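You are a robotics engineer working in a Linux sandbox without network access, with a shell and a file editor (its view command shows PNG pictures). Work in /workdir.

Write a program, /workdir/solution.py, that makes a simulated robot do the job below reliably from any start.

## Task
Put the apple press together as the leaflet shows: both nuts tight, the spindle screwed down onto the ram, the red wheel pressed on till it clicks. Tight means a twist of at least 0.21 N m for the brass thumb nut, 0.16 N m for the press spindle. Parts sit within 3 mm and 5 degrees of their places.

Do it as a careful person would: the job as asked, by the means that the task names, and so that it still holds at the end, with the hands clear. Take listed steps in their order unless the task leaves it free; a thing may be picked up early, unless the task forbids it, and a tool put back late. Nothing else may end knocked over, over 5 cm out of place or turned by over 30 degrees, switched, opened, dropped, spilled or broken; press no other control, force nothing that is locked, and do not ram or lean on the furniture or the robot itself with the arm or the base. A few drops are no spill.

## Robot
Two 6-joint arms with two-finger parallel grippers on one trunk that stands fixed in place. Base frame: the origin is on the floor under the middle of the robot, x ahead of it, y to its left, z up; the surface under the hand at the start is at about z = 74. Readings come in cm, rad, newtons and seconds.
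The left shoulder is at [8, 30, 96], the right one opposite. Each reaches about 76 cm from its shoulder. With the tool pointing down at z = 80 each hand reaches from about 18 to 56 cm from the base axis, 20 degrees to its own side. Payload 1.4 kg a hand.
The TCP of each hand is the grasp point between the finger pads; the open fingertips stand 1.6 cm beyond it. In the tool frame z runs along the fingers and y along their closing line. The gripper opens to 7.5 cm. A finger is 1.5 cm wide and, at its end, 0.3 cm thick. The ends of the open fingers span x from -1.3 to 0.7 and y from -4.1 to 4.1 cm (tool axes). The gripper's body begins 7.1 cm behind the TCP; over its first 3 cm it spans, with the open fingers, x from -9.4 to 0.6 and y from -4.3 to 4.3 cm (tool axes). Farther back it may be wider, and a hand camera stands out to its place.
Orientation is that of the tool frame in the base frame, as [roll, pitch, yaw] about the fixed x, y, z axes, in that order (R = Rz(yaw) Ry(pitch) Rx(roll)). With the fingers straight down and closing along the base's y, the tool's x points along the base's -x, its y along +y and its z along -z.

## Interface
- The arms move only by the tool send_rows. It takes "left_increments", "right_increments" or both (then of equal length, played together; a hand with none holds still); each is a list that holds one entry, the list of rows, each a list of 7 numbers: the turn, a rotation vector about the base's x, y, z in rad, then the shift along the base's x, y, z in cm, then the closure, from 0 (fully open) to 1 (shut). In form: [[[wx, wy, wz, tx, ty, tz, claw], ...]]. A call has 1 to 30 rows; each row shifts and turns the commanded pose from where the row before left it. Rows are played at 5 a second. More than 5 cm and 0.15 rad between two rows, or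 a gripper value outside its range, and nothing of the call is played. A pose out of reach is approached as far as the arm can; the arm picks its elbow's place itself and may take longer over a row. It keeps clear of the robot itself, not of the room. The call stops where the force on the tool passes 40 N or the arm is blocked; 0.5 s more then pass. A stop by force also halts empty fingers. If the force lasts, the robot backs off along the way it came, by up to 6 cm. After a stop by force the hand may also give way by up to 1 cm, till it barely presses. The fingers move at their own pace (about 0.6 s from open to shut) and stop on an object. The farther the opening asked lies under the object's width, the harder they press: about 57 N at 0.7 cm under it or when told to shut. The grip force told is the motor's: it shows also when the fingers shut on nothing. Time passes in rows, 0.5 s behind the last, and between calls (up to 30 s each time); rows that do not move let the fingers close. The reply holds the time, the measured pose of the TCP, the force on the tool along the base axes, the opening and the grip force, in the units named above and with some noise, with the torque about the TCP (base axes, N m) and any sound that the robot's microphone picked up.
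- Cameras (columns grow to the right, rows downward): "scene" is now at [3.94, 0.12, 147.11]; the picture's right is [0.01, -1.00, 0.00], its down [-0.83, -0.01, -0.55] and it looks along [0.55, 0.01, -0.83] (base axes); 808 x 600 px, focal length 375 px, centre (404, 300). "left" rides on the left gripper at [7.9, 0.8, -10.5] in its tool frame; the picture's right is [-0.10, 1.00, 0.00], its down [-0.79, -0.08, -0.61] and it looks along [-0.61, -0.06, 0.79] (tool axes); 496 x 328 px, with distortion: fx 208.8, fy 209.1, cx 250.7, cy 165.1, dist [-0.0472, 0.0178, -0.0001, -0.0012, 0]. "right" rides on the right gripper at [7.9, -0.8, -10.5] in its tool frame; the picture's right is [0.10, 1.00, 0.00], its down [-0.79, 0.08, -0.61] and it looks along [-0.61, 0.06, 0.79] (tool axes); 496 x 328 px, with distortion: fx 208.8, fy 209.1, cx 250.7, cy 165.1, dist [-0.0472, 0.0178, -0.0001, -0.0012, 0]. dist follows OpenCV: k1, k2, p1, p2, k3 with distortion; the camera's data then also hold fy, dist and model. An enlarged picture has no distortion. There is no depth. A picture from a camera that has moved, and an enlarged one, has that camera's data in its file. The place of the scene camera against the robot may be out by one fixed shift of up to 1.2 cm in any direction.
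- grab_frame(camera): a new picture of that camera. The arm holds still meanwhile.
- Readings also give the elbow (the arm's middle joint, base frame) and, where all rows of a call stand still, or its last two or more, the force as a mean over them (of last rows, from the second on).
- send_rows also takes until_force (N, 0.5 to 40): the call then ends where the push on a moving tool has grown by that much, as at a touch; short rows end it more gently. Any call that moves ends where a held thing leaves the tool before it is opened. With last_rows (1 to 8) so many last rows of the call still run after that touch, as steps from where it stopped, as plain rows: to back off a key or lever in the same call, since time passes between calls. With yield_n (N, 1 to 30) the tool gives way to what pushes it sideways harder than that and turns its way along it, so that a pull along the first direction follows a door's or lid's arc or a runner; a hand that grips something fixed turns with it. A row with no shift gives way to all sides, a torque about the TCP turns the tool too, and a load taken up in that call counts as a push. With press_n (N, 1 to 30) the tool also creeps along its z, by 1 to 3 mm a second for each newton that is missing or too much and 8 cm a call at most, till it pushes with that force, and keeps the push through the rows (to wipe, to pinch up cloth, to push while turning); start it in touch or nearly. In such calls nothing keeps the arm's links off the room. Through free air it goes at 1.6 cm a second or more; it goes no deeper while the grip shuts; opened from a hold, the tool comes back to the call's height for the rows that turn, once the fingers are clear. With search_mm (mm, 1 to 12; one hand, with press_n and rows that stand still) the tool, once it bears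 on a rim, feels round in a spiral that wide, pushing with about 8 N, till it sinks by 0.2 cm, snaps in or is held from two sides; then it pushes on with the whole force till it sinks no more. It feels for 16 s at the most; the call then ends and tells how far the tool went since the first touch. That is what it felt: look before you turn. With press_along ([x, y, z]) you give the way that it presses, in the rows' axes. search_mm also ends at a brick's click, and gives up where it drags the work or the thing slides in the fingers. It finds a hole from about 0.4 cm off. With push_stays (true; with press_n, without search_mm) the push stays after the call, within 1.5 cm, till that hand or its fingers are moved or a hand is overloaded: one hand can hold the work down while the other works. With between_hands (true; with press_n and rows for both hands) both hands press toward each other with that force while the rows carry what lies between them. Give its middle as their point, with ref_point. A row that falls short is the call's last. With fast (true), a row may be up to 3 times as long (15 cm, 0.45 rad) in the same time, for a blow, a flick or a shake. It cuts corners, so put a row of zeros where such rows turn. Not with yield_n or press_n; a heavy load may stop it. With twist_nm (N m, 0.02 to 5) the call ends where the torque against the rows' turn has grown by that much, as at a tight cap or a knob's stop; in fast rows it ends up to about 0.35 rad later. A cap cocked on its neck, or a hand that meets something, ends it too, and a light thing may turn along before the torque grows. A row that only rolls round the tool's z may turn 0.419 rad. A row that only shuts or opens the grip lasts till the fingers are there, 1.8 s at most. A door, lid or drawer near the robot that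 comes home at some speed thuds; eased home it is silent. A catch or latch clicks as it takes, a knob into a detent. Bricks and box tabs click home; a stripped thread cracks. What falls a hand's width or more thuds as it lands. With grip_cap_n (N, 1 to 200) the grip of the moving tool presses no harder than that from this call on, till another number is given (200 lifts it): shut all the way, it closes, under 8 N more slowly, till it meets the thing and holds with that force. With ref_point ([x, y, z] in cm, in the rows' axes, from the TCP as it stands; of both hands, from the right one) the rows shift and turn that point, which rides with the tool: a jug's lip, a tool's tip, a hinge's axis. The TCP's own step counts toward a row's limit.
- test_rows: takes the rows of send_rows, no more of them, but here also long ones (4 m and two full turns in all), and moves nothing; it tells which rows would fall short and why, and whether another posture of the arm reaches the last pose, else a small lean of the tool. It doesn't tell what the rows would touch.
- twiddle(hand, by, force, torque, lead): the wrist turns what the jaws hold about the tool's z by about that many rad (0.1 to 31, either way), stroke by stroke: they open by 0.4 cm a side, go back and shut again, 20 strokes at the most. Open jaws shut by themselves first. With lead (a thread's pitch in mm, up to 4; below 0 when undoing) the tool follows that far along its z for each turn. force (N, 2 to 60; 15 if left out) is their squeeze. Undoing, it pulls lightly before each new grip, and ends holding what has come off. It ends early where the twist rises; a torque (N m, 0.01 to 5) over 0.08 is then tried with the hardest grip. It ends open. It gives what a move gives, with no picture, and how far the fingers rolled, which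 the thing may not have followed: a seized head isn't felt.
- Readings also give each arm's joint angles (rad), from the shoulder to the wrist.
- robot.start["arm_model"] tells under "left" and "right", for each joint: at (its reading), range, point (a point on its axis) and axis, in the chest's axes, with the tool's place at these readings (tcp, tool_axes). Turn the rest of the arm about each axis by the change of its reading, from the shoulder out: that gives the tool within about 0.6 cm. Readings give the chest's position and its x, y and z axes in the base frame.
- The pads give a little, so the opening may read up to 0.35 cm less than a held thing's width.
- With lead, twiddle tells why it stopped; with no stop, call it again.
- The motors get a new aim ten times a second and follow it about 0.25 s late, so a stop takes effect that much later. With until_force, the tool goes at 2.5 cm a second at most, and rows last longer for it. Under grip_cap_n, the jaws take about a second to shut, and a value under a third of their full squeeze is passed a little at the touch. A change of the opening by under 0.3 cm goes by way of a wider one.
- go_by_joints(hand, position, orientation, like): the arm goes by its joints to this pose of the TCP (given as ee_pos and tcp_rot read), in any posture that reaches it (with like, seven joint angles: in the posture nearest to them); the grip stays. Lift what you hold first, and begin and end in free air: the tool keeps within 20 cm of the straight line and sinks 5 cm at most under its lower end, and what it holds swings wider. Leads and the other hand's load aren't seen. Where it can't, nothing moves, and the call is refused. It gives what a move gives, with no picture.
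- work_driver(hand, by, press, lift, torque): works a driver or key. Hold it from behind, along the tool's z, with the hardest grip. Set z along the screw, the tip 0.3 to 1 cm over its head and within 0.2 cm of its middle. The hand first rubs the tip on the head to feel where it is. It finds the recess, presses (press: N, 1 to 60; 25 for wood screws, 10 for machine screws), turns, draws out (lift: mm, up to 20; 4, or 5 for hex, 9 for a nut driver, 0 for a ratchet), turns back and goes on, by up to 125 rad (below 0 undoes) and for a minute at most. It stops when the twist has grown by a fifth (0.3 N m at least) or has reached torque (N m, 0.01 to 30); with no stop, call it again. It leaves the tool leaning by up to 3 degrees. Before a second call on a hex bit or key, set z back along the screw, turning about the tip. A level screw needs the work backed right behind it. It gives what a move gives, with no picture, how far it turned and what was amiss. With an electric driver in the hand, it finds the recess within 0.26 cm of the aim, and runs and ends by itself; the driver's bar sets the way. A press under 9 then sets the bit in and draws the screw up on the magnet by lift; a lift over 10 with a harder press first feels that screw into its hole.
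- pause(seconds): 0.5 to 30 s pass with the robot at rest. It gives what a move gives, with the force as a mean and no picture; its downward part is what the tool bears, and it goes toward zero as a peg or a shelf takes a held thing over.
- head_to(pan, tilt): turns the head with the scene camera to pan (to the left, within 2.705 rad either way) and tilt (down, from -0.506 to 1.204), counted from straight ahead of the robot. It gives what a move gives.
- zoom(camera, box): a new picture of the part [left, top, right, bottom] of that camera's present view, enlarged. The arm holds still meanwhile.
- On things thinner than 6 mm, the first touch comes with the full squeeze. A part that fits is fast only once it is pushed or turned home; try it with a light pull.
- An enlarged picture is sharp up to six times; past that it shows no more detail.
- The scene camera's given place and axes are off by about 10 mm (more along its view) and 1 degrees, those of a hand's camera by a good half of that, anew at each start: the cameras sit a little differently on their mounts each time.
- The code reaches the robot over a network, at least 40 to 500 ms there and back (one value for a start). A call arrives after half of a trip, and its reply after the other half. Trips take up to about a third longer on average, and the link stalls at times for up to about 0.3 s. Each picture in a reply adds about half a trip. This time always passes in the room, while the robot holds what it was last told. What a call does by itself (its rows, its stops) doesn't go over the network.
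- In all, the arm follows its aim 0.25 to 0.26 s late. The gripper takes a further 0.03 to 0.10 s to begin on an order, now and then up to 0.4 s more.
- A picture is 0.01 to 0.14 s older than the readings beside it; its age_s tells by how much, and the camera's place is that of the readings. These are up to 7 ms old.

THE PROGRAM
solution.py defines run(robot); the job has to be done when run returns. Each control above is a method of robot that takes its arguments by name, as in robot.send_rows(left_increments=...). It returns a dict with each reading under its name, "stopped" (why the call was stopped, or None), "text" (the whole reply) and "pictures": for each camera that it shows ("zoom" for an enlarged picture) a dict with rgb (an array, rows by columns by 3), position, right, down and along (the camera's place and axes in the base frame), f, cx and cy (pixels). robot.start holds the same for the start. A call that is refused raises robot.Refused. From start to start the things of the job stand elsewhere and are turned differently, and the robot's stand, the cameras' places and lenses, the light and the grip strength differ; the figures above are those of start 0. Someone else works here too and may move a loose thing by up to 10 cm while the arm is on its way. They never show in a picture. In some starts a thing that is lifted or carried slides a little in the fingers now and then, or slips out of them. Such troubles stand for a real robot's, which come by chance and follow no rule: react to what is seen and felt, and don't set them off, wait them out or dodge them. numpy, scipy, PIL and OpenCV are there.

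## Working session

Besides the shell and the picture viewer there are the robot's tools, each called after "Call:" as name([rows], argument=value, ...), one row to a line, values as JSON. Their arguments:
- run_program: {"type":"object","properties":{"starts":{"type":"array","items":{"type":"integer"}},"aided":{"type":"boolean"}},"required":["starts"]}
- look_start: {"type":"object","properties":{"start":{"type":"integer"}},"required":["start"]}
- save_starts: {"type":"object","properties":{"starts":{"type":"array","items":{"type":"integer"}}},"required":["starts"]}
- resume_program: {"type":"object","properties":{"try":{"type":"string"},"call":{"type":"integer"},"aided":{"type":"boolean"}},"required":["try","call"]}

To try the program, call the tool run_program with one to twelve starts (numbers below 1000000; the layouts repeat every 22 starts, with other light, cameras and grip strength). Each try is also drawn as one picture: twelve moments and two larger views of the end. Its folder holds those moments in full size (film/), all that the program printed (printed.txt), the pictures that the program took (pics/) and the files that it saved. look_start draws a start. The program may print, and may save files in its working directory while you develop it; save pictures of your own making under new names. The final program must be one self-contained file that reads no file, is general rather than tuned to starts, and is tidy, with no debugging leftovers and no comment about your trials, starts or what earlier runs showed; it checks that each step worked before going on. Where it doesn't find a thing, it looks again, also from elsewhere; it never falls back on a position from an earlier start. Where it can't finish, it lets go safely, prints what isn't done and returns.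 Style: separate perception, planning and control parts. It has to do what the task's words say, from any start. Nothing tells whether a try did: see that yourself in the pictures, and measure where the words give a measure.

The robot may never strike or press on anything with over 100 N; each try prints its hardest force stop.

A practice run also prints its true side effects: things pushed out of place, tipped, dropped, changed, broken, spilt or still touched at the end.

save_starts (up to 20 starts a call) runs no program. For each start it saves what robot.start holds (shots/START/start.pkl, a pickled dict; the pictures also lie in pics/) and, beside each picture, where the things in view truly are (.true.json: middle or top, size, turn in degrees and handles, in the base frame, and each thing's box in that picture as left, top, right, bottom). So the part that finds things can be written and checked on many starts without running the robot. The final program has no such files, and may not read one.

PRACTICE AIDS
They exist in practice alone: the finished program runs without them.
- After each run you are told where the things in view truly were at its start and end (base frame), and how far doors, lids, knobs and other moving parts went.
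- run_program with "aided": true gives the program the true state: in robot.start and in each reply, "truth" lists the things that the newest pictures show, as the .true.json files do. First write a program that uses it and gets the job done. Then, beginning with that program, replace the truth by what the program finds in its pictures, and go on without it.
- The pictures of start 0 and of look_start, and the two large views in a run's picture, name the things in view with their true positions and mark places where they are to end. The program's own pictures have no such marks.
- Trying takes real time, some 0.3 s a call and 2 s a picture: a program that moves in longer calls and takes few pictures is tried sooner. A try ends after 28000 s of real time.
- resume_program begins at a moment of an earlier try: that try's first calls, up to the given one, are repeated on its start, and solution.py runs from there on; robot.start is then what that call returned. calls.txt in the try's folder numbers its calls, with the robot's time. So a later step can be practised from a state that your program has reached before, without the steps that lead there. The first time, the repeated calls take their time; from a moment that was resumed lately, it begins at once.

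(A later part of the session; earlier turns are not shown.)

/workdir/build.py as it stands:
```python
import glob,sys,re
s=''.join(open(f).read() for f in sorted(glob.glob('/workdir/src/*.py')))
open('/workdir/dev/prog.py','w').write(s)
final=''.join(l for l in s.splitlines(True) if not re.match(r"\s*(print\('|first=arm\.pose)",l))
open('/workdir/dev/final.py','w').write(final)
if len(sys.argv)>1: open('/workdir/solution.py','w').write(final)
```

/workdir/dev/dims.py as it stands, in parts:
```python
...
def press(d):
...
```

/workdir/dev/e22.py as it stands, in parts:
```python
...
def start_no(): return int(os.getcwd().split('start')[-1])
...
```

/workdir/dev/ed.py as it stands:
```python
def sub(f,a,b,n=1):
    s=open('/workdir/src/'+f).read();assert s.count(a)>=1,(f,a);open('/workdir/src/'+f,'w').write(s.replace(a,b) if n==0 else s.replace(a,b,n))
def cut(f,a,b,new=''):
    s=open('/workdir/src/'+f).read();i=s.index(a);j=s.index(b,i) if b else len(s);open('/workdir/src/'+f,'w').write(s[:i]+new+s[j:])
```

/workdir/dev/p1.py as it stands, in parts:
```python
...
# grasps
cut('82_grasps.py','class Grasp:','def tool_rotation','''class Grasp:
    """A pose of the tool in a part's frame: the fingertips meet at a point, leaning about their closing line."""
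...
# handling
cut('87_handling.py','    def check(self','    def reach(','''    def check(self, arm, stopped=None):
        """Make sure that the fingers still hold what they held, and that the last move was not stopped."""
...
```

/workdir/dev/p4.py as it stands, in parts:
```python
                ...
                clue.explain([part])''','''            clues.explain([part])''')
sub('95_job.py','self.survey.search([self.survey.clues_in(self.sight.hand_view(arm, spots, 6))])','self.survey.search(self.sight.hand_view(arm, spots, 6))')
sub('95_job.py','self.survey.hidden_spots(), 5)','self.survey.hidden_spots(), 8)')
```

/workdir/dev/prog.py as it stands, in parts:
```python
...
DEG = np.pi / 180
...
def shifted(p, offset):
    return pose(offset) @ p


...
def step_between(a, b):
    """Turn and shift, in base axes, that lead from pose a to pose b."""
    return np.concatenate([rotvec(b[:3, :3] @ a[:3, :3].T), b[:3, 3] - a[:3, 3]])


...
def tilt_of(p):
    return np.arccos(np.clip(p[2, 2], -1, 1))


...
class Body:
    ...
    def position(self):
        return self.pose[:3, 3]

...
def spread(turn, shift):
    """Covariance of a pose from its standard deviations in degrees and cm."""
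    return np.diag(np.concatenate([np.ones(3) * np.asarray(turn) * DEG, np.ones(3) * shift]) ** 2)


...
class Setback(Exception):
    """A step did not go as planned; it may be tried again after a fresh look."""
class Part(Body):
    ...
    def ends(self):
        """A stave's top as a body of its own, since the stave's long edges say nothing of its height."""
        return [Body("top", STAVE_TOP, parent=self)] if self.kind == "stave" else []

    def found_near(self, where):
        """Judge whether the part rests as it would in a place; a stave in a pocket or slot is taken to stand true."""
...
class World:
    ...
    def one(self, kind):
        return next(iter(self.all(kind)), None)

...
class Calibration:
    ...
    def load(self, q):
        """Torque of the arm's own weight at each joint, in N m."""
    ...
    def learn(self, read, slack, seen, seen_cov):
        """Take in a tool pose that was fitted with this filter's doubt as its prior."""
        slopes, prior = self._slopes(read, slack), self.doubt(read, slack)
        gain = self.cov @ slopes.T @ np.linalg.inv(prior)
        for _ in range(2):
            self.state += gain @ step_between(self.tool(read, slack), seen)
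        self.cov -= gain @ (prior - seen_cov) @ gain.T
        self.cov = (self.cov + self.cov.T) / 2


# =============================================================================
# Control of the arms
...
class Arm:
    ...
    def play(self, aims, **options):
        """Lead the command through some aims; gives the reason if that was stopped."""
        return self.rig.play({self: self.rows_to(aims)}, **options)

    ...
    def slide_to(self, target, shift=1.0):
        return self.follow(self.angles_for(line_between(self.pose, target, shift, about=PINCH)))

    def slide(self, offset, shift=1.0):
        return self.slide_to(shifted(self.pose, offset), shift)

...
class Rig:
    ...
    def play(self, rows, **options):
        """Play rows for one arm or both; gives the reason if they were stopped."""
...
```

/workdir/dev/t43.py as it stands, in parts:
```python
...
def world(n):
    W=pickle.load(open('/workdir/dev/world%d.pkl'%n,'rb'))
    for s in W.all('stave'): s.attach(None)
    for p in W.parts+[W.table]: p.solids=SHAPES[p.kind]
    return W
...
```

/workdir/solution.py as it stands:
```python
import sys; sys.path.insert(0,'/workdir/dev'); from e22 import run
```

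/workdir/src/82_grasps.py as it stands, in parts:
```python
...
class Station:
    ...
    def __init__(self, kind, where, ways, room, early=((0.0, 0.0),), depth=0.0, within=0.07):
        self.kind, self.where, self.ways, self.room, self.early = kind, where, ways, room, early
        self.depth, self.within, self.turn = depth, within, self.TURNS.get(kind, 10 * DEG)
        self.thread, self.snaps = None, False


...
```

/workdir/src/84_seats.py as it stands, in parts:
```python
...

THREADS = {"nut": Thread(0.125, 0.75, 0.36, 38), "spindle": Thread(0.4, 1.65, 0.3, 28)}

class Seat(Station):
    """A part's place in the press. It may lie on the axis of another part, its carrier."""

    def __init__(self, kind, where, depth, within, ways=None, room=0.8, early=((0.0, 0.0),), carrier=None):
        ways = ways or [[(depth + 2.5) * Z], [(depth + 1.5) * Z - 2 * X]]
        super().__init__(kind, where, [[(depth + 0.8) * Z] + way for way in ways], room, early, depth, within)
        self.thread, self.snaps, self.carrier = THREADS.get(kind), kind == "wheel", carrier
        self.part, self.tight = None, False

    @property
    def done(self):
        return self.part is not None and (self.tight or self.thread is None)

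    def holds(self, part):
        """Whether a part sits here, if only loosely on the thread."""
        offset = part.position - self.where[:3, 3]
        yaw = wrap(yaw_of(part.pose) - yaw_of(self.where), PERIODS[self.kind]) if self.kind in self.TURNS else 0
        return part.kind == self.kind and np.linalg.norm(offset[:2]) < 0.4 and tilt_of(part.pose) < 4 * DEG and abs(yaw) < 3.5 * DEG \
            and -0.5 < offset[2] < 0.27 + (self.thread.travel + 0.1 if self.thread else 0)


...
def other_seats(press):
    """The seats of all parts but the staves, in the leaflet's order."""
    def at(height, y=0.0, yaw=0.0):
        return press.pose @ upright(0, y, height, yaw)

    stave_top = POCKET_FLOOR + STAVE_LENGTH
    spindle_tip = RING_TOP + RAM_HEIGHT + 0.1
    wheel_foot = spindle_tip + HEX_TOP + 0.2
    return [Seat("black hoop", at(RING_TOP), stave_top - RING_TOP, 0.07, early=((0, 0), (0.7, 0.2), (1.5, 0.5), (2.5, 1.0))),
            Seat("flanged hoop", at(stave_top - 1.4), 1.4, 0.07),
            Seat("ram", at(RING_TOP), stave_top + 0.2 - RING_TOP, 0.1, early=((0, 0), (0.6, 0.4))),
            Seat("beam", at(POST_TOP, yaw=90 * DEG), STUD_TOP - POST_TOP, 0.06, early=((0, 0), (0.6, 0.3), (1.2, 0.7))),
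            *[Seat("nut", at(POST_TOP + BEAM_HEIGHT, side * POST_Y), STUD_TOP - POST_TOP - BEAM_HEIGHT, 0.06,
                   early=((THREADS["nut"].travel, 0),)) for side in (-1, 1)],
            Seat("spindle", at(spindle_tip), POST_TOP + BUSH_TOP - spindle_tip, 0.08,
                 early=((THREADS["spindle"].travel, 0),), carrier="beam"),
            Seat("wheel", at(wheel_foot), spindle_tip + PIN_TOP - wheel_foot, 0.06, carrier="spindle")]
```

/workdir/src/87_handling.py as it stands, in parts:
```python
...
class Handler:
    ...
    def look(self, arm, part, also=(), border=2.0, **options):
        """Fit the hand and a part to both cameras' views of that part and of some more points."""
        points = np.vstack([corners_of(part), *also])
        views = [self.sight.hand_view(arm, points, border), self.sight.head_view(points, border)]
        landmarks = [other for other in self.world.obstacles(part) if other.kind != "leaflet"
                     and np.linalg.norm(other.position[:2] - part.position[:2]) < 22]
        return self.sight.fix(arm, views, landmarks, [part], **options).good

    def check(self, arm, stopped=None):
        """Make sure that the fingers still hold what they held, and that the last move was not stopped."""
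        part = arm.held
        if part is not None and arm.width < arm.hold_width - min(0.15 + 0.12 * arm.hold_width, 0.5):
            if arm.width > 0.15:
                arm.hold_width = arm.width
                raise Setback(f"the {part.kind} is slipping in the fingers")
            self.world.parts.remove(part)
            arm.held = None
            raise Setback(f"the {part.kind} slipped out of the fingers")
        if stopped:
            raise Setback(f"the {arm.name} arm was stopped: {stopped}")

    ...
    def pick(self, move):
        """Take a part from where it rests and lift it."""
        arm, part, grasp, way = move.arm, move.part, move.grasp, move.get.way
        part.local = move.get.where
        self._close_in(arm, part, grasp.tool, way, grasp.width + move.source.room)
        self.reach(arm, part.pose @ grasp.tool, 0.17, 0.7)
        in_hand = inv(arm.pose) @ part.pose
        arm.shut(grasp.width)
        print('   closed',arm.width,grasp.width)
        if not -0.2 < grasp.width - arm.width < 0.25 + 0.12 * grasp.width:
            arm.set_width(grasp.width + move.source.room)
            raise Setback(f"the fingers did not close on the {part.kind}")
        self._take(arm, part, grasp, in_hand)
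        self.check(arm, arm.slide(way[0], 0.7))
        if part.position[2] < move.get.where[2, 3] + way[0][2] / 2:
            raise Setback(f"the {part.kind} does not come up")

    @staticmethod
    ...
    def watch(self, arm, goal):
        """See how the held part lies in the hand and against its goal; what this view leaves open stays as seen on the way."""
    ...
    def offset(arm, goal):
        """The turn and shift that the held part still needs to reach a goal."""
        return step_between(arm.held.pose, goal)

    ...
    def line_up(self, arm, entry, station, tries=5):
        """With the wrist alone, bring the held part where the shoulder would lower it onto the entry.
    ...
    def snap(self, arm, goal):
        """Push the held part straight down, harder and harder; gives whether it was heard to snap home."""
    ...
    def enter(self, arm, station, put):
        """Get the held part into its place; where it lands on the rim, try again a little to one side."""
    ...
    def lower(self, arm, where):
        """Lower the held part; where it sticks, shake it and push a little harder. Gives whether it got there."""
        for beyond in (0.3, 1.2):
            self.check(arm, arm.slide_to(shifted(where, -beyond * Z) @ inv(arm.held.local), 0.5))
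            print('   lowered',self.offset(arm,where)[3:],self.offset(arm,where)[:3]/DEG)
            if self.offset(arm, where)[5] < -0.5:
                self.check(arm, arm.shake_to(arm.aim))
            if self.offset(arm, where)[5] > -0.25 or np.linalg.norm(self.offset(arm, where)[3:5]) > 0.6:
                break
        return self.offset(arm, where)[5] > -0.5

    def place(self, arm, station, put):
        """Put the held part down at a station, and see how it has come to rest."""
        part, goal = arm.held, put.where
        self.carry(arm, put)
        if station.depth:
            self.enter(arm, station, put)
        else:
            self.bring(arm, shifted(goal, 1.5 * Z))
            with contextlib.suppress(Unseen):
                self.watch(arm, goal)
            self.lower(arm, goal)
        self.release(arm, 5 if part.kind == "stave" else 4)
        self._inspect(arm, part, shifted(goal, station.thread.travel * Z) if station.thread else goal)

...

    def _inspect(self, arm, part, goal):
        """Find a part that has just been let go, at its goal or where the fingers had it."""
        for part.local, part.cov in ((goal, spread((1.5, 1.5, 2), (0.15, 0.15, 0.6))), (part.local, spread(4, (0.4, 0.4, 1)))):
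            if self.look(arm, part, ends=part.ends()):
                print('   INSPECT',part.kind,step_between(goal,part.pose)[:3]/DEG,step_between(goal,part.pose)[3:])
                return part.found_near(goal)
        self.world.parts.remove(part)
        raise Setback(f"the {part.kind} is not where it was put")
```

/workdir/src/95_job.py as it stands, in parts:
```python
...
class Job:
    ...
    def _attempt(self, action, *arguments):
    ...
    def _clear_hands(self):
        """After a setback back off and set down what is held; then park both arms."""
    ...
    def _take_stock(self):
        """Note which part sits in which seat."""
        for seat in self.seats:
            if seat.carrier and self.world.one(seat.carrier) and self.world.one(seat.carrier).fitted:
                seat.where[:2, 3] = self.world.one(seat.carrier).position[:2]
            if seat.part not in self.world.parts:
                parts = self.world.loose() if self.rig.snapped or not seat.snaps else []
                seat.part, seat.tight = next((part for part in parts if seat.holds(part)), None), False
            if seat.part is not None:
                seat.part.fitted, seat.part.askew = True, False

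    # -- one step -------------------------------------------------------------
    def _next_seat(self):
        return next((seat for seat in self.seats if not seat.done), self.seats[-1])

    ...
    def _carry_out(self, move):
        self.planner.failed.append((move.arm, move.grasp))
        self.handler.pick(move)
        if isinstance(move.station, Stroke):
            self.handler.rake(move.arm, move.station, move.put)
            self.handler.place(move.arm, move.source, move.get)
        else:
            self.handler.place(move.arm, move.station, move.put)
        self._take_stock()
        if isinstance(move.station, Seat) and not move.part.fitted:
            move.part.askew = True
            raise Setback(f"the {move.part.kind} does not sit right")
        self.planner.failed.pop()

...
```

View /workdir/runs/063_start33/film.png

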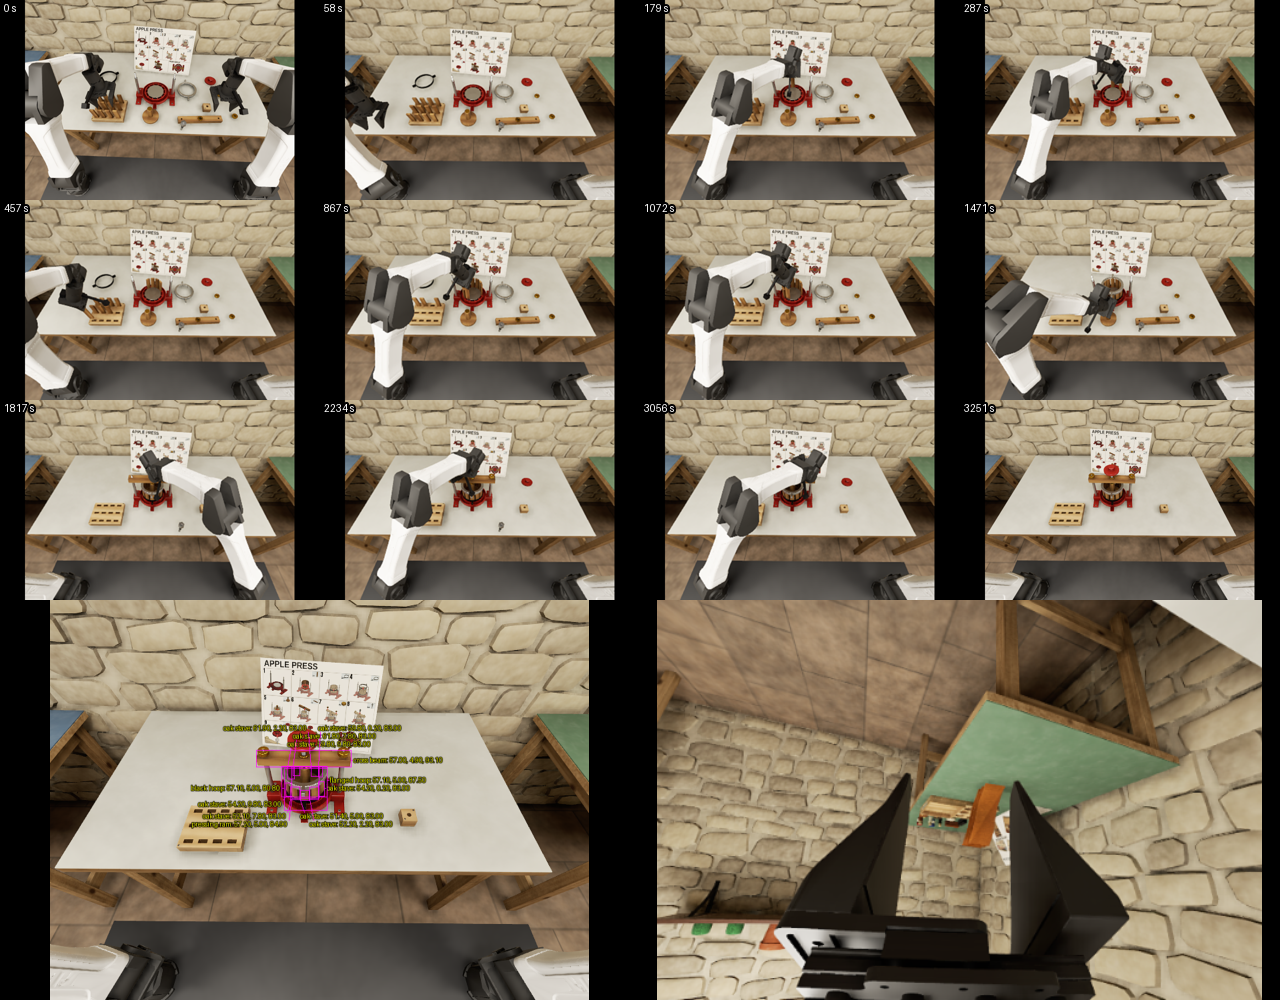

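```bash
cd /workdir; grep -n "does not come up" -B12 -A8 runs/063_start29/log.txt | cut -c1-190 | head -24; echo; awk '/STEP 5 /,/STEP 7 /' runs/063_start33/log.txt | grep -v "reach" | cut -c1-190; awk '/STEP 10 /,/STEP 11 /' runs/063_start33/log.txt | grep "dip\|lower\|INSP\|PLAN" | cut -c1-190; grep -h "Tz" runs/063*/log.txt | grep -v spin | awk '$3>0.3' | cut -c1-120
```

```text
312-   after dip [0.04 0.05 1.13] [ 0.61 -1.49 -0.09]
313-   lowered [-0.29 -0.09 -0.2 ] [-0.2   0.55  0.28]
314- fix 176 r ok press 0.94/690 flanged hoop 0.98/459 | hand turn [ 0.  -0.1 -0.1] shift [-0.01  0.03  0.01] | turn [ 0.   0.2 -0.3] shift [0.39 0.03 0.05] 0.5s
315-   INSPECT flanged hoop [ 0.    0.22 -0.35] [0.39 0.03 0.05]
316-== STEP 15 ram call 534 t 1093 real 14:40:09
317- panorama 178
318-PLAN ram left w 2.96 lean -34 pinch [0.  0.  7.6] early 0 -0.0/-0.1 from [39.2  2.4 74. ] to [53.1  0.7 80. ] seat
319-   reach 0 turn [-0.1 -0.  -0.1] shift [ 0.06 -0.03  0.06] F [-2.4  2.4 -1. ] w 4.55
320- fix 178 l ok press 0.86/480 ram 0.96/401 | hand turn [-0.1  0.  -0.1] shift [-0.04  0.11 -0.07] | turn [-0. -0. -0.] shift [-0.02  0.    0.  ] 0.3s
321-   reach 0 turn [ 0.  -0.1 -0. ] shift [ 0.09 -0.13  0.14] F [-2.4  2.4 -1. ] w 4.55
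322-   reach 1 turn [-0.1 -0.2 -0.1] shift [-0.05  0.02  0.  ] F [-0.3  0.2  2. ] w 4.55
323-   closed 2.9 2.96
324:!! SETBACK ('the ram does not come up',) ['_step', 'co', '_carry_out', 'pick']
325:Setback: the ram does not come up
326-== STEP 16 ram call 549 t 1125 real 14:40:39
327-   reach 1 turn [ 0.  -0.2 -0.2] shift [ 0.2  -0.07 -0.12] F [2.6 0.  0.7] w 2.89
328- fix 180 l ok ram 0.87/414 | hand turn [-0.   0.1 -0. ] shift [ 0.01 -0.06 -0.05] | turn [ 0.  -0.1 -0. ] shift [-0.02  0.    0.  ] 0.1s
329-   lowered [ 0.15 -0.05  0.05] [-0.07  0.12  0.04]
330- fix 182 l ok ram 0.93/486 | hand turn [ 0.  -0.1 -0. ] shift [ 0.09 -0.07  0.02] | turn [ 0.1 -0.2 -0. ] shift [-0.11  0.04  0.05] 0.1s
331-   INSPECT ram [ 0.13 -0.15 -0.  ] [-0.11  0.04  0.05]
332- panorama 184
333-PLAN ram left w 2.96 lean -46 pinch [0.  0.  7.6] early 0 -0.0/-0.1 from [63.9 36.1 74. ] to [53.1  0.7 80. ] seat

== STEP 5 stave call 207 t 439 real 14:28:46
PLAN stave left w 1.0 lean -30 pinch [ 0.  -0.6  9.4] early 1.2 -0.1/-1.2 from [38.3 37.8 74.6] to [58.7  9.2 78. ] seat
 fix 64 l ok rack 1.00/217 stave 0.99/228 | hand turn [-0.  -0.1 -0. ] shift [-0.03 -0.01 -0.05] | turn [0. 0. 1.] shift [0.   0.01 0.  ] 0.2s
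   closed 0.91 1.0
 fix 66 l ok press 0.94/1715 stave 0.88/227 | hand turn [ 0.  -0.1 -0.2] shift [-0.02 -0.07  0.03] | turn [ 0.4  0.2 -0.2] shift [ 0.03 -0.06 -0.05] 0.4s
   room [0.15 0.19] [1.3  0.25]
 fix 68 l ok press 0.95/1579 stave 0.78/196 | hand turn [ 0.  -0.1  0.2] shift [ 0.09  0.23 -0.06] | turn [ 0.  -0.2 -0.5] shift [-0.14 -0.04 -0.02] 0.4s
 fix 70 l ok press 0.94/1703 stave 0.84/209 | hand turn [ 0. -0. -0.] shift [-0.09 -0.13 -0.07] | turn [ 0.1 -0.   0. ] shift [-0.02 -0.01 -0.01] 0.4s
   before dip [-0.02 -0.04] [ 0.4  -0.43  0.21] h 0.19
   after dip [ 0.06 -0.04  1.31] [ 0.12 -1.46  0.34]
   lowered [ 0.05 -0.07  0.84] [ 0.   -1.04 -0.05]
 fix 72 l ok press 0.76/1473 stave 0.70/161 | hand turn [-0.2  0.1  0.1] shift [ 0.   -0.   -0.03] | turn [-0.1  0.8 -1.5] shift [ 0.38  0.06 -0.57] 0.4s
   INSPECT stave [-0.08  0.78 -1.5 ] [ 0.38  0.06 -0.57]
!! SETBACK ('the stave does not sit right',) ['step', '_step', 'co', '_carry_out']
Setback: the stave does not sit right
== STEP 6 stave call 240 t 505 real 14:29:54
 panorama 74
PLAN stave left w 1.0 lean -30 pinch [ 0.  -0.6  8.2] early 0 -1.8/-1.7 from [59.   9.3 77.4] to [58.7  9.2 78. ] seat
 fix 74 l ok press 0.94/1848 stave 0.99/264 | hand turn [ 0.1 -0.  -0.2] shift [-0.18 -0.01 -0.09] | turn [ 0.2 -0.8  1.7] shift [-0.35 -0.05  0.52] 0.4s
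   closed 0.91 1.0
 fix 76 l ok press 0.93/1830 stave 0.89/217 | hand turn [ 0.  -0.1 -0. ] shift [ 0.13  0.04 -0.01] | turn [ 0.1 -0.1 -0.2] shift [ 0.13 -0.02  0.  ] 0.4s
   room [0.17 0.23] [0.48 0.01]
 fix 78 l ok press 0.93/1526 stave 0.92/214 | hand turn [ 0.  -0.1  0.1] shift [-0.06 -0.02  0.03] | turn [ 0.2  0.3 -0. ] shift [0.01 0.04 0.05] 0.3s
 fix 80 l ok press 0.94/1662 stave 0.93/212 | hand turn [ 0. -0.  0.] shift [ 0.05  0.06 -0.01] | turn [0.5 0.2 0.2] shift [-0.    0.02 -0.02] 0.4s
   before dip [ 0.   -0.03] [-0.32 -1.21  0.03] h 0.18
   after dip [-0.59  0.15  0.04] [-0.09 -0.55 -0.06]
 fix 82 l ok press 0.94/1560 stave 0.82/189 | hand turn [-0.  -0.  -0.1] shift [-0.04 -0.08  0.08] | turn [ 0.2 -0.   0. ] shift [-0.01  0.06  0.02] 0.4s
 fix 84 l ok press 0.95/1575 stave 0.88/212 | hand turn [-0.  0.  0.] shift [-0.03  0.01 -0.09] | turn [-0.3 -0.4 -0.1] shift [ 0.01  0.02 -0.05] 0.4s
   before dip [0.01 0.04] [ 0.08  0.56 -0.44] h 0.61
   after dip [-0.01  0.05  1.35] [-0.35 -0.68 -0.44]
   lowered [ 0.02 -0.05  0.13] [-0.11 -0.22 -0.08]
 fix 86 l ok press 0.93/1823 stave 0.99/232 | hand turn [ 0.1 -0.1 -0. ] shift [-0.01 -0.    0.06] | turn [ 0.1 -0.   0.6] shift [ 0.    0.03 -0.05] 0.4s
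   INSPECT stave [ 0.06 -0.    0.57] [ 0.    0.03 -0.05]
== STEP 7 stave call 295 t 607 real 14:31:28
PLAN stave left w 2.4 lean -30 pinch [0.  0.  9.8] early 1.2 -0.2/-0.9 from [48.6 29.3 74.6] to [51.   7.2 78. ] seat
   before dip [-0.33  0.06] [ 1.    0.68 -0.27] h 1.56
   before dip [ 0.09 -0.1 ] [ 0.44 -0.17 -0.12] h 1.45
   after dip [ 0.05 -0.15  0.11] [-0.41 -1.94 -0.14]
   before dip [-0.01 -0.05] [-0.35 -0.09  0.19] h 0.66
   after dip [ 0.   -0.11  0.14] [-0.85 -0.99  0.13]
   before dip [-0.   -0.05] [ 0.17 -0.    0.1 ] h 1.29
   after dip [ 0.13 -0.15  0.33] [-0.78 -1.85  0.07]
   before dip [ 0.04 -0.04] [ 0.13 -0.12 -0.05] h 0.97
   after dip [-0.06 -0.1   0.08] [-0.56 -1.27 -0.14]
   before dip [-0.05 -0.03] [ 0.16 -0.21 -0.04] h 1.43
   after dip [-0.16 -0.02  0.16] [-0.66 -1.93 -0.04]
   before dip [-0.04 -0.02] [-0.07  0.13  0.14] h 1.41
   after dip [-0.02 -0.11  1.33] [-1.34 -2.29  0.11]
   lowered [ 0.04 -0.07  0.55] [-0.21 -0.33 -0.1 ]
   INSPECT stave [ 0.01 -0.32  0.72] [ 0.04  0.01 -0.03]
     1 Tz 0.34 0.45 [14.1 -3.3  0.6] w 2.81 [-0.08  0.01  1.33]
     16 Tz 0.32 0.38 [ 7.4 -2.6  0. ] w 2.85 [-0.06  0.07  1.34]
     19 Tz 0.34 0.40 [ 7.1 -1.9 -0.1] w 2.88 [-0.04  0.08  1.34]
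     20 Tz 0.39 0.46 [ 9.6 -0.9  0. ] w 2.89 [-0.04  0.07  1.35]
     22 Tz 0.31 0.35 [ 4.9 -1.3 -0.3] w 2.92 [-0.06  0.03  1.33]
     26 Tz 0.52 0.57 [ 5.5 -2.1  0.6] w 2.96 [-0.12 -0.06  1.35]
     19 Tz 0.67 0.77 [  6.8 -10.5   0.4] w 2.83 [-0.03 -0.09  1.08]
     3 Tz 0.37 0.39 [ 1.7 -4.6  1. ] w 3.12 [0.18 0.06 8.1 ]
     6 Tz 0.32 0.36 [ 5.6 -8.2  2.7] w 3.12 [0.17 0.03 8.12]
     10 Tz 0.45 0.51 [  8.2 -11.7   3.2] w 3.12 [0.18 0.09 8.15]
     2 Tz 0.40 0.53 [12.8 -1.4  1.1] w 2.81 [-0.09 -0.17  0.97]
     24 Tz 0.36 0.43 [ 8.3 -7.2  0.6] w 2.83 [0.01 0.02 0.97]
     42 Tz 0.49 0.55 [ 9.  -6.8 -0.6] w 2.83 [ 0.02 -0.04  0.97]
     2 Tz 0.39 0.48 [  9.  -10.3   3.5] w 3.04 [-0.08  0.03  7.92]
     7 Tz 0.57 0.65 [ 9.1 -4.8  0.6] w 2.89 [-0.1   0.05  0.98]
     5 Tz 0.31 0.38 [ 3.5 -9.7  1.4] w 2.83 [0.08 0.04 0.92]
     7 Tz 0.34 0.40 [ 2.4 -7.5  1. ] w 2.86 [0.04 0.03 0.93]
     9 Tz 0.46 0.56 [  5.  -10.8   1. ] w 2.89 [ 0.02 -0.02  0.95]
     2 Tz 0.33 0.40 [11.3  0.2  2.2] w 3.08 [-0.17  0.02  8.08]
     8 Tz 0.35 0.41 [ 9.1 -0.7  2.2] w 3.08 [-0.15  0.02  8.09]
     11 Tz 0.54 0.56 [ 2.8 -1.5  0.5] w 3.08 [-0.13  0.06  8.03]
     36 Tz 0.33 0.38 [ 5.2 -1.2  0. ] w 2.82 [-0.28 -0.24  1.04]
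     39 Tz 0.33 0.39 [ 6.  -1.3  0.2] w 2.82 [-0.28 -0.23  1.02]
     43 Tz 0.77 0.82 [ 4.8 -1.5 -0.6] w 2.83 [-0.33 -0.24  1.06]
     8 Tz 0.33 0.42 [ 8.  -9.6  0.5] w 2.83 [0.06 0.08 1.01]
     14 Tz 0.32 0.39 [ 5.8 -7.6  0.7] w 2.83 [0.08 0.08 1.02]
     15 Tz 0.31 0.38 [ 5.4 -7.3  0.1] w 2.83 [0.07 0.08 1.02]
     18 Tz 0.35 0.39 [ 3.4 -5.   0.7] w 2.83 [0.09 0.07 1.01]
     20 Tz 0.35 0.39 [ 4.3 -5.  -0.4] w 2.86 [0.14 0.08 0.99]
     23 Tz 0.47 0.52 [ 5.7 -5.9 -0.1] w 2.9 [0.2  0.11 1.01]
     1 Tz 0.35 0.44 [  5.8 -10.1   0.6] w 2.76 [ 0.09 -0.02  7.96]
     3 Tz 0.68 0.81 [ 10.  -13.    1.7] w 2.77 [ 0.09 -0.03  7.99]
```

```bash
cd /workdir; for k in "flanged hoop" "ram" "black hoop"; do echo "--- $k"; for f in runs/04[78]_*/log.txt runs/056*/log.txt runs/063*/log.txt; do awk -v k="PLAN $k" -v f=${f:5:11} 'index($0,"PLAN")==1{on=(index($0,k)==1 && $NF=="seat"); if(on){s=f" "$4" "$5" "$6" "$7" "$8}} on&&/after dip|lowered/{x=$0; sub(/\] \[.*/,"]",x); gsub(/ +/," ",x); s=s x} on&&/INSPECT/{x=$0; sub(/.*\] \[/,"[",x); print s" => "x; on=0}' $f | head -2; done; done | cut -c1-200
```

```text
--- flanged hoop
047_start1/ left w 0.96 lean -50 after dip [0.02 0.01 1.19] lowered [-0.23 0.13 -0.11] => [ 0.3  -0.08  0.09]
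047_start13 right w 1.41 lean -30 after dip [-0.02 0.03 0.99] lowered [-0.29 -0.12 -0.23] => [ 0.14 -0.02  0.08]
047_start3/ right w 0.96 lean -5 after dip [0.18 0.03 1.37] lowered [-0.12 -0.03 -0.11] => [-0.04  0.02  0.09]
047_start8/ right w 0.96 lean -45 after dip [0.04 0.06 1.22] lowered [-0.33 -0.1 -0.1 ] => [0.27 0.1  0.09]
048_start0/ right w 0.96 lean -35 after dip [0.07 0. 1.24] lowered [-0.27 -0.14 -0.16] => [0.18 0.16 0.08]
048_start13 right w 1.41 lean -30 after dip [-0.12 -0.05 0.78] lowered [-0.33 -0.08 -0.39] lowered [-0.43 -0.23 -0.13] => [0.16 0.07 0.15]
048_start4/ right w 0.96 lean -15 after dip [-0.04 -0.01 1.18] lowered [-0.08 -0.3 -0.09] => [-0.17 -0.03  0.08]
048_start8/ right w 0.96 lean -45 after dip [0.06 0.13 1.12] lowered [-0.37 -0.14 -0.2 ] => [0.28 0.06 0.1 ]
056_start24 right w 0.96 lean -35 after dip [ 0.03 -0.04 1.21] lowered [-0.39 -0.02 -0.18] => [0.32 0.11 0.1 ]
056_start25 right w 0.96 lean -45 after dip [-0.05 -0.03 1.13] lowered [-0.33 -0.15 -0.24] => [0.31 0.19 0.09]
056_start27 right w 0.96 lean -40 after dip [0.1 0.07 1.21] lowered [ 0.01 -0.18 -0.18] => [-0.07  0.12  0.13]
056_start28 right w 0.96 lean -35 after dip [0.07 0.07 1.18] lowered [-0.29 -0.12 -0.17] => [0.28 0.06 0.07]
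063_start29 right w 0.96 lean -45 after dip [0.04 0.05 1.13] lowered [-0.29 -0.09 -0.2 ] => [0.39 0.03 0.05]
063_start31 right w 0.96 lean -35 after dip [0.1 0.09 1.16] lowered [-0.26 0.02 -0.06] => [ 0.22 -0.08  0.06]
063_start32 right w 0.96 lean -40 after dip [-0.04 0.02 1.16] lowered [-0.32 -0.16 -0.16] => [0.22 0.1  0.06]
063_start33 right w 0.96 lean -35 after dip [ 0.01 -0.08 1.06] lowered [-0.12 -0.02 -0.18] => [ 0.08 -0.01  0.12]
--- ram
047_start1/ w 2.96 lean -40 pinch after dip [ 0.07 -0.1 1.48] lowered [-0.23 0.2 -0.1 ] => [ 0.14 -0.1   0.11]
047_start13 w 2.96 lean -37 pinch after dip [0.1 0.12 1.55] lowered [-0.3 -0.33 -1.08] lowered [-0.31 -0.5 -1.01] lowered [-0.47 -0.61 -0.97] => [0.12 0.27 1.03]
047_start13 w 2.96 lean -37 pinch after dip [ 0.1 -0.16 1.25] lowered [-0.37 0.2 -0.99] lowered [-0.49 0.35 -0.96] lowered [-0.72 0.51 -0.88] => [ 0.28 -0.25  0.91]
047_start3/ w 2.96 lean -25 pinch after dip [0.24 0.03 1.5 ] lowered [-0.31 -0.08 -0.02] => [0.15 0.09 0.1 ]
047_start8/ w 2.96 lean -46 pinch after dip [0.01 0.04 1.34] lowered [-0.28 -0.14 -0.08] => [0.14 0.11 0.09]
048_start0/ w 2.96 lean -34 pinch after dip [0.13 0.12 1.76] lowered [-0.24 -0.24 -0.18] => [0.1  0.13 0.12]
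048_start13 w 2.96 lean -37 pinch after dip [0.1 0.1 1.83] lowered [-0.24 -0.04 -0.12] => [0.07 0.01 0.16]
048_start4/ w 2.96 lean -37 pinch after dip [0.19 0.11 1.47] lowered [-0.11 -0.21 -0.06] => [0.05 0.19 0.06]
048_start8/ w 2.96 lean -58 pinch after dip [0.15 0.13 1.59] lowered [-0.15 0.03 -0.1 ] => [ 0.13 -0.04  0.06]
056_start24 w 2.96 lean -34 pinch after dip [0.14 0.09 1.49] lowered [-0.17 -0.09 -0.08] => [0.16 0.08 0.12]
056_start25 w 2.96 lean -25 pinch after dip [ 0.07 -0.05 1.57] lowered [-0.23 -0.09 -0.1 ] => [0.05 0.11 0.12]
056_start27 w 2.96 lean -16 pinch after dip [0.28 0.09 1.68] lowered [ 0. 0.02 -0.18] => [-0.09 -0.04  0.09]
056_start28 w 2.96 lean -31 pinch after dip [0.19 0.03 1.96] lowered [-0.2 -0.16 -0.05] => [0.13 0.11 0.09]
063_start29 w 2.96 lean -34 pinch lowered [ 0.15 -0.05 0.05] => [-0.11  0.04  0.05]
063_start29 w 2.96 lean -46 pinch after dip [ 0.14 -0.1 1.52] lowered [-0.2 0.06 -0.05] => [ 0.06 -0.05  0.06]
063_start31 w 2.96 lean -34 pinch after dip [ 0.17 -0.04 1.57] lowered [-0.09 -0.02 -0.12] => [0.04 0.   0.09]
063_start32 w 2.96 lean -34 pinch after dip [ 0.12 -0.01 1.44] lowered [-0.22 -0.04 -0.1 ] => [0.09 0.08 0.1 ]
063_start33 w 2.96 lean -37 pinch after dip [ 0.15 -0.07 1.74] lowered [-0.28 0.03 -0.08] => [ 0.12 -0.02  0.13]
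--- black hoop
047_start1/ left w 0.96 lean -45 after dip [ 0.15 -0.19 1.59] lowered [-0.17 0.04 -0.04] => [ 0.16 -0.01 -0.09]
047_start13 left w 0.96 lean -35 after dip [ 0.19 -0.2 1.56] lowered [0.13 0.01 0.32] => [-0.2   0.   -0.06]
047_start3/ left w 0.96 lean -40 after dip [ 0.13 -0.27 1.47] lowered [-0.08 0.04 -0.01] => [ 0.08  0.02 -0.07]
047_start8/ left w 0.96 lean -45 after dip [ 0.22 -0.19 1.32] lowered [-0.07 0.1 -0.1 ] => [ 0.13 -0.01 -0.06]
048_start0/ left w 0.96 lean -45 after dip [ 0.17 -0.21 1.66] lowered [-0.05 0.01 0.01] => [ 0.13 -0.02 -0.09]
048_start13 left w 0.96 lean -35 after dip [ 0.19 -0.13 1.62] lowered [ 0.03 -0.04 0.45] => [-0.18  0.07 -0.1 ]
048_start4/ left w 0.96 lean -45 after dip [ 0.25 -0.2 1.79] lowered [-0.1 0.08 -0.04] => [ 0.16 -0.09 -0.08]
048_start8/ left w 0.96 lean -45 after dip [ 0.24 -0.13 1.81] lowered [-0.05 0.13 -0.13] => [ 0.16 -0.05 -0.06]
056_start24 right w 0.96 lean -50 after dip [0.31 0.05 1.82] lowered [-0.08 -0.08 -0.02] => [ 0.18  0.08 -0.07]
056_start25 left w 0.96 lean -45 after dip [ 0.14 -0.21 1.64] lowered [-0.09 0.08 -0.06] => [ 0.1  -0.08 -0.1 ]
056_start27 left w 0.96 lean -45 after dip [ 0.02 -0.14 1.38] lowered [-0.21 -0. -0.18] => [ 0.1  -0.06 -0.06]
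056_start28 left w 0.96 lean -35 after dip [ 0.17 -0.13 1.44] lowered [0.03 0.08 0.24] => [-0.14 -0.01 -0.1 ]
063_start29 left w 0.96 lean -35 after dip [ 0.15 -0.16 1.38] lowered [-0.04 -0.02 0.29] => [-0.11  0.02 -0.12]
063_start31 left w 0.96 lean -35 after dip [ 0.2 -0.24 1.78] lowered [ 0.06 -0.03 0.39] => [-0.08  0.07 -0.12]
063_start32 left w 0.96 lean -35 after dip [ 0.24 -0.19 1.57] lowered [ 0.01 -0.04 0.33] => [-0.13  0.06 -0.1 ]
063_start33 left w 0.96 lean -45 after dip [ 0.17 -0.18 1.7 ] lowered [-0.09 0.02 -0.04] => [ 0.12  0.01 -0.12]
```

```bash
cd /workdir/dev; python3 - <<'E'
from ed import *
sub('82_grasps.py','''        self.thread, self.snaps = None, False
''','''        self.thread, self.snaps, self.drop = None, False, 0.0
''')
sub('84_seats.py','''    """A part's place in the press. It may lie on the axis of another part, its carrier."""

    def __init__(self, kind, where, depth, within, ways=None, room=0.8, early=((0.0, 0.0),), carrier=None):''','''    """A part's place in the press. It may lie on the axis of another part, its carrier.

    A part with much play in its seat drops the last few mm, since a push would send it off centre.
    """

    CENTRED, OFF_CENTRE, PLAY = 0.2, 0.29, 0.4

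    def __init__(self, kind, where, depth, within, ways=None, room=0.8, early=((0.0, 0.0),), carrier=None, drop=0.0):''')
sub('84_seats.py','''        self.part, self.tight = None, False
''','''        self.drop, self.tolerance = drop, self.CENTRED if drop else self.PLAY
        self.part, self.tight = None, False
''')
sub('84_seats.py','''        return part.kind == self.kind and np.linalg.norm(offset[:2]) < 0.4 and tilt_of(part.pose) < 4 * DEG and abs(yaw) < 3.5 * DEG \\
            and -0.5 < offset[2] < 0.27 + (self.thread.travel + 0.1 if self.thread else 0)
''','''        return part.kind == self.kind and np.linalg.norm(offset[:2]) < self.tolerance and tilt_of(part.pose) < 4 * DEG \\
            and abs(yaw) < 3.5 * DEG and -0.5 < offset[2] < 0.27 + (self.thread.travel + 0.1 if self.thread else 0)

    def relent(self):
        """After a miss, ask for a little less of the centring."""
        self.tolerance = max(self.tolerance, min(self.tolerance + 0.03, self.OFF_CENTRE))
''')
sub('84_seats.py','''at(stave_top - 1.4), 1.4, 0.07),''','''at(stave_top - 1.4), 1.4, 0.07, drop=0.5),''')
sub('84_seats.py','''0.1, early=((0, 0), (0.6, 0.4))),''','''0.1, early=((0, 0), (0.6, 0.4)), drop=0.8),''')
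sub('87_handling.py','''            if self.snap(arm, put.where) if station.snaps \\
                    else self.offset(arm, entry)[5] > 0.45 and self.lower(arm, shifted(put.where, put.early * Z)):
                return
''','''            if self.snap(arm, put.where) if station.snaps \\
                    else self.offset(arm, entry)[5] > 0.45 and self.lower(arm, shifted(put.where, max(put.early, station.drop) * Z)):
                return
''')
sub('87_handling.py','''        for beyond in (0.3, 1.2):
            self.check(arm, arm.slide_to(''','''        for beyond in (0.3, 1.2) if self.offset(arm, where)[5] < 0.05 else ():
            self.check(arm, arm.slide_to(''')
sub('87_handling.py','''    def place(self, arm, station, put):''','''    def centre(self, arm, seat, goal):
        """Bring a part that hangs in its seat to the middle of its play."""
        for _ in range(2):
            self.watch(arm, goal)
            print('   centre',self.offset(arm,goal)[3:])
            if np.linalg.norm(self.offset(arm, goal)[3:5]) < seat.CENTRED / 2:
                return
            self.line_up(arm, shifted(goal, -self.offset(arm, goal)[5] * Z), seat, 2)

    def place(self, arm, station, put):''')
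sub('87_handling.py','''            self.enter(arm, station, put)
        else:''','''            self.enter(arm, station, put)
            if station.drop:
                self.centre(arm, station, goal)
        else:''')
cut('87_handling.py','''    def _inspect(self, arm, part, goal):''','''        self.world.parts.remove(part)
        raise Setback(f"the {part.kind} is not where it was put")''','''    def _inspect(self, arm, part, goal):
        """Find a part that has just been let go: at its goal, looking twice if it seems askew, or where the fingers had it."""
        at_goal, as_held = (goal, spread((1.5, 1.5, 2), (0.15, 0.15, 0.6))), (part.local, spread(4, (0.4, 0.4, 1)))
        for attempt, (part.local, part.cov) in enumerate((at_goal, at_goal, as_held)):
            if self.look(arm, part, ends=part.ends()):
                print('   INSPECT',part.kind,step_between(goal,part.pose)[:3]/DEG,step_between(goal,part.pose)[3:])
                part.found_near(goal)
                if attempt or not part.askew:
                    return
''')
sub('87_handling.py','''        self.check(arm, arm.slide(way[0], 0.7))
        if part.position[2] < move.get.where[2, 3] + way[0][2] / 2:
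            raise Setback(f"the {part.kind} does not come up")
''','''        for _ in range(2):
            self.check(arm, arm.slide(way[0], 0.7))
            print('   lifted',part.position[2]-move.get.where[2,3])
            if part.position[2] > move.get.where[2, 3] + way[0][2] / 2:
                return
        raise Setback(f"the {part.kind} does not come up")
''')
sub('95_job.py','''                seat.part.fitted, seat.part.askew = True, False
''','''                seat.part.fitted, seat.part.askew, seat.tolerance = True, False, seat.PLAY
''')
sub('95_job.py','''            move.part.askew = True
''','''            move.part.askew = True
            move.station.relent()
''')
E
cd ..; python3 build.py; for s in 29 31 32 33; do grep "spin " runs/063_start$s/log.txt | awk '{printf "%s ",$4}'; echo; done | cut -c1-420; grep "STEP.*flanged" runs/063*/log.txt runs/056*/log.txt
cat > dev/e34.py <<'E'
from e22 import *
def run(robot):
    f={29:'063_start29/s14.pkl',24:'056_start24/s16.pkl',32:'063_start32/s14.pkl'}[start_no()]
    j=load('/workdir/runs/'+f,robot)
    k=j.seats.index(j._next_seat());new=other_seats(j.world.one('press'))
    for s in j.seats: s.drop,s.tolerance=0.0,0.4
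    j.seats[k:]=new[1:]
    while j._next_seat().kind in('flanged hoop','ram') and j.k<24: j._attempt(j._step)
    j._clear_hands()
E
echo "import sys; sys.path.insert(0,'/workdir/dev'); from e34 import run" > solution.py
```

```text
0.04 0.09 0.04 0.09 0.03 0.03 0.03 0.05 0.05 0.04 0.04 0.00 0.02 0.11 0.09 0.04 0.06 0.02 0.08 0.07 0.09 0.05 0.06 0.06 0.05 0.08 0.08 0.06 0.05 0.08 0.06 0.09 -0.04 0.16 0.12 0.12 0.17 0.12 0.15 0.18 0.13 0.09 0.06 0.10 0.14 0.12 0.13 -0.16 
0.11 0.05 0.04 0.07 0.10 0.09 0.07 -0.01 0.04 0.05 0.06 0.03 0.03 0.03 0.03 0.12 0.12 0.03 0.09 0.10 0.07 0.07 0.09 0.09 0.09 0.06 0.10 0.04 0.09 0.06 0.11 0.03 0.28 0.02 0.08 0.13 0.08 0.14 0.14 0.16 0.08 0.10 0.15 0.05 0.06 0.16 0.14 0.16 -0.19 
0.06 0.01 0.03 0.02 0.00 0.04 0.00 0.03 0.05 0.03 0.04 -0.02 -0.03 -0.01 0.04 0.04 0.07 0.03 0.02 0.06 0.09 0.01 0.04 0.06 0.08 0.05 0.08 0.12 0.07 0.08 0.08 0.25 0.00 0.11 0.21 0.07 0.12 0.09 0.08 0.09 0.13 0.12 0.11 0.14 0.06 0.11 0.15 -0.12 
0.06 0.07 0.11 0.11 0.14 0.08 0.09 0.10 0.07 0.13 0.14 0.08 0.05 0.02 0.12 0.07 0.15 0.10 -0.07 0.10 0.07 0.07 0.04 0.03 0.06 0.02 0.07 0.06 0.12 0.12 0.08 0.07 0.08 0.09 0.09 -0.04 0.16 0.14 0.08 0.08 0.10 0.13 0.05 0.12 0.08 0.11 0.13 0.12 0.17 0.13 0.17 -0.25 
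runs/063_start29/log.txt:== STEP 14 flanged hoop call 483 t 986 real 14:38:21
runs/063_start31/log.txt:== STEP 14 flanged hoop call 430 t 680 real 14:33:35
runs/063_start32/log.txt:== STEP 14 flanged hoop call 446 t 911 real 14:36:29
runs/063_start33/log.txt:== STEP 16 flanged hoop call 701 t 1389 real 14:46:03
runs/056_start24/log.txt:== STEP 15 flanged hoop call 537 t 852 real 12:27:52
runs/056_start24/log.txt:== STEP 16 flanged hoop call 567 t 890 real 12:28:43
runs/056_start25/log.txt:== STEP 15 flanged hoop call 489 t 795 real 12:26:05
runs/056_start27/log.txt:== STEP 15 flanged hoop call 485 t 907 real 12:27:37
runs/056_start28/log.txt:== STEP 18 flanged hoop call 652 t 1302 real 12:33:39
```

```bash
cd /workdir; sed -i 's/Thread(0.4, 1.65, 0.3, 28)/Thread(0.4, 1.65, 0.34, 30)/' src/84_seats.py; python3 build.py
```

```text
(no output)
```

Call:
resume_program(try="063_start29", call=483)

```text
start 29: the program ran to its end; ended at 1261 s after 135 calls; force stops 0; side effects: none; picture: runs/064_start29/film.png
truly, at the start (base frame, cm): oak stave middle [34.3, 33.3, 79.6], turned -90.0 degrees; oak stave middle [34.3, 29.1, 79.6], turned -90.0 degrees; oak stave middle [34.3, 24.9, 79.6], turned -90.0 degrees; oak stave middle [34.3, 20.7, 79.6], turned -90.0 degrees; oak stave middle [39.5, 33.3, 79.6], turned -90.0 degrees; oak stave middle [39.5, 29.1, 79.6], turned -90.0 degrees; oak stave middle [39.5, 24.9, 79.6], turned -90.0 degrees; oak stave middle [39.5, 20.7, 79.6], turned -90.0 degrees; oak stave middle [44.7, 33.3, 79.6], turned -90.0 degrees; oak stave middle [44.7, 29.1, 79.6], turned -90.0 degrees; oak stave middle [44.7, 24.9, 79.6], turned -90.0 degrees; oak stave middle [44.7, 20.7, 79.6], turned -90.0 degrees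; black hoop middle [66.8, 29.8, 74.8], turned -12.0 degrees; flanged hoop middle [49.1, -22.5, 74.8], turned 168.0 degrees; pressing ram middle [38.1, 1.8, 78.9], turned 63.0 degrees; cross beam middle [34.8, -26.6, 75.6], turned -88.0 degrees
truly, at the end (base frame, cm): oak stave middle [46.4, 0.0, 83.0], turned 90.0 degrees; oak stave middle [47.1, 2.8, 83.0], turned -120.0 degrees; oak stave middle [49.2, 4.9, 83.0], turned -150.0 degrees; oak stave middle [56.8, -2.8, 83.0], turned -120.0 degrees; oak stave middle [57.6, 0.0, 83.0], turned -90.0 degrees; oak stave middle [54.8, -4.9, 83.0], turned -149.0 degrees; oak stave middle [56.9, 2.8, 83.0], turned -60.0 degrees; oak stave middle [54.8, 4.9, 83.0], turned -30.0 degrees; oak stave middle [52.0, 5.6, 83.0], turned 0.0 degrees; oak stave middle [52.0, -5.6, 83.0], turned 0.0 degrees; oak stave middle [49.2, -4.9, 83.0], turned -30.0 degrees; oak stave middle [47.1, -2.8, 83.0], turned -60.0 degrees; black hoop middle [51.9, 0.0, 80.8], turned 0.0 degrees; flanged hoop middle [52.0, -0.1, 87.5], turned 180.0 degrees; pressing ram middle [51.9, 0.0, 84.9], turned 54.0 degrees; cross beam middle [34.8, -26.6, 75.6], turned -88.0 degrees
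```

Call:
resume_program(try="056_start24", call=567)

```text
start 24: the program ran to its end; ended at 1001 s after 76 calls; force stops 0; side effects: none; picture: runs/065_start24/film.png
truly, at the start (base frame, cm): oak stave middle [39.3, 18.3, 79.6], turned -90.0 degrees; oak stave middle [39.3, 14.1, 79.6], turned -90.0 degrees; oak stave middle [39.3, 9.9, 79.6], turned -90.0 degrees; oak stave middle [39.3, 5.7, 79.6], turned -90.0 degrees; oak stave middle [44.5, 18.3, 79.6], turned -90.0 degrees; oak stave middle [44.5, 14.1, 79.6], turned -90.0 degrees; oak stave middle [44.5, 9.9, 79.6], turned -90.0 degrees; oak stave middle [44.5, 5.7, 79.6], turned -90.0 degrees; oak stave middle [49.7, 18.3, 79.6], turned -90.0 degrees; oak stave middle [49.7, 14.1, 79.6], turned -90.0 degrees; oak stave middle [49.7, 9.9, 79.6], turned -90.0 degrees; oak stave middle [49.7, 5.7, 79.6], turned -90.0 degrees; black hoop middle [64.1, 26.5, 74.8], turned 79.0 degrees; flanged hoop middle [62.9, -40.4, 74.8], turned -93.0 degrees; pressing ram middle [47.4, -34.7, 78.9], turned -91.0 degrees; cross beam middle [47.9, -54.0, 75.6], turned -2.0 degrees
truly, at the end (base frame, cm): oak stave middle [57.0, -20.6, 83.0], turned 180.0 degrees; oak stave middle [59.8, -19.8, 83.0], turned -150.0 degrees; oak stave middle [61.8, -17.7, 83.0], turned -120.0 degrees; oak stave middle [62.6, -15.0, 83.0], turned -90.0 degrees; oak stave middle [51.4, -15.0, 83.0], turned -89.0 degrees; oak stave middle [52.2, -12.2, 83.0], turned -120.0 degrees; oak stave middle [54.2, -19.9, 83.0], turned 150.0 degrees; oak stave middle [59.8, -10.2, 83.0], turned -30.0 degrees; oak stave middle [52.2, -17.8, 83.0], turned -60.0 degrees; oak stave middle [54.2, -10.2, 83.0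], turned -151.0 degrees; oak stave middle [57.0, -9.4, 83.0], turned -179.0 degrees; oak stave middle [61.9, -12.2, 83.0], turned -60.0 degrees; black hoop middle [57.1, -14.9, 80.8], turned 180.0 degrees; flanged hoop middle [57.1, -15.0, 87.5], turned -180.0 degrees; pressing ram middle [56.9, -15.0, 84.9], turned -52.0 degrees; cross beam middle [47.9, -54.0, 75.6], turned -2.0 degrees
```

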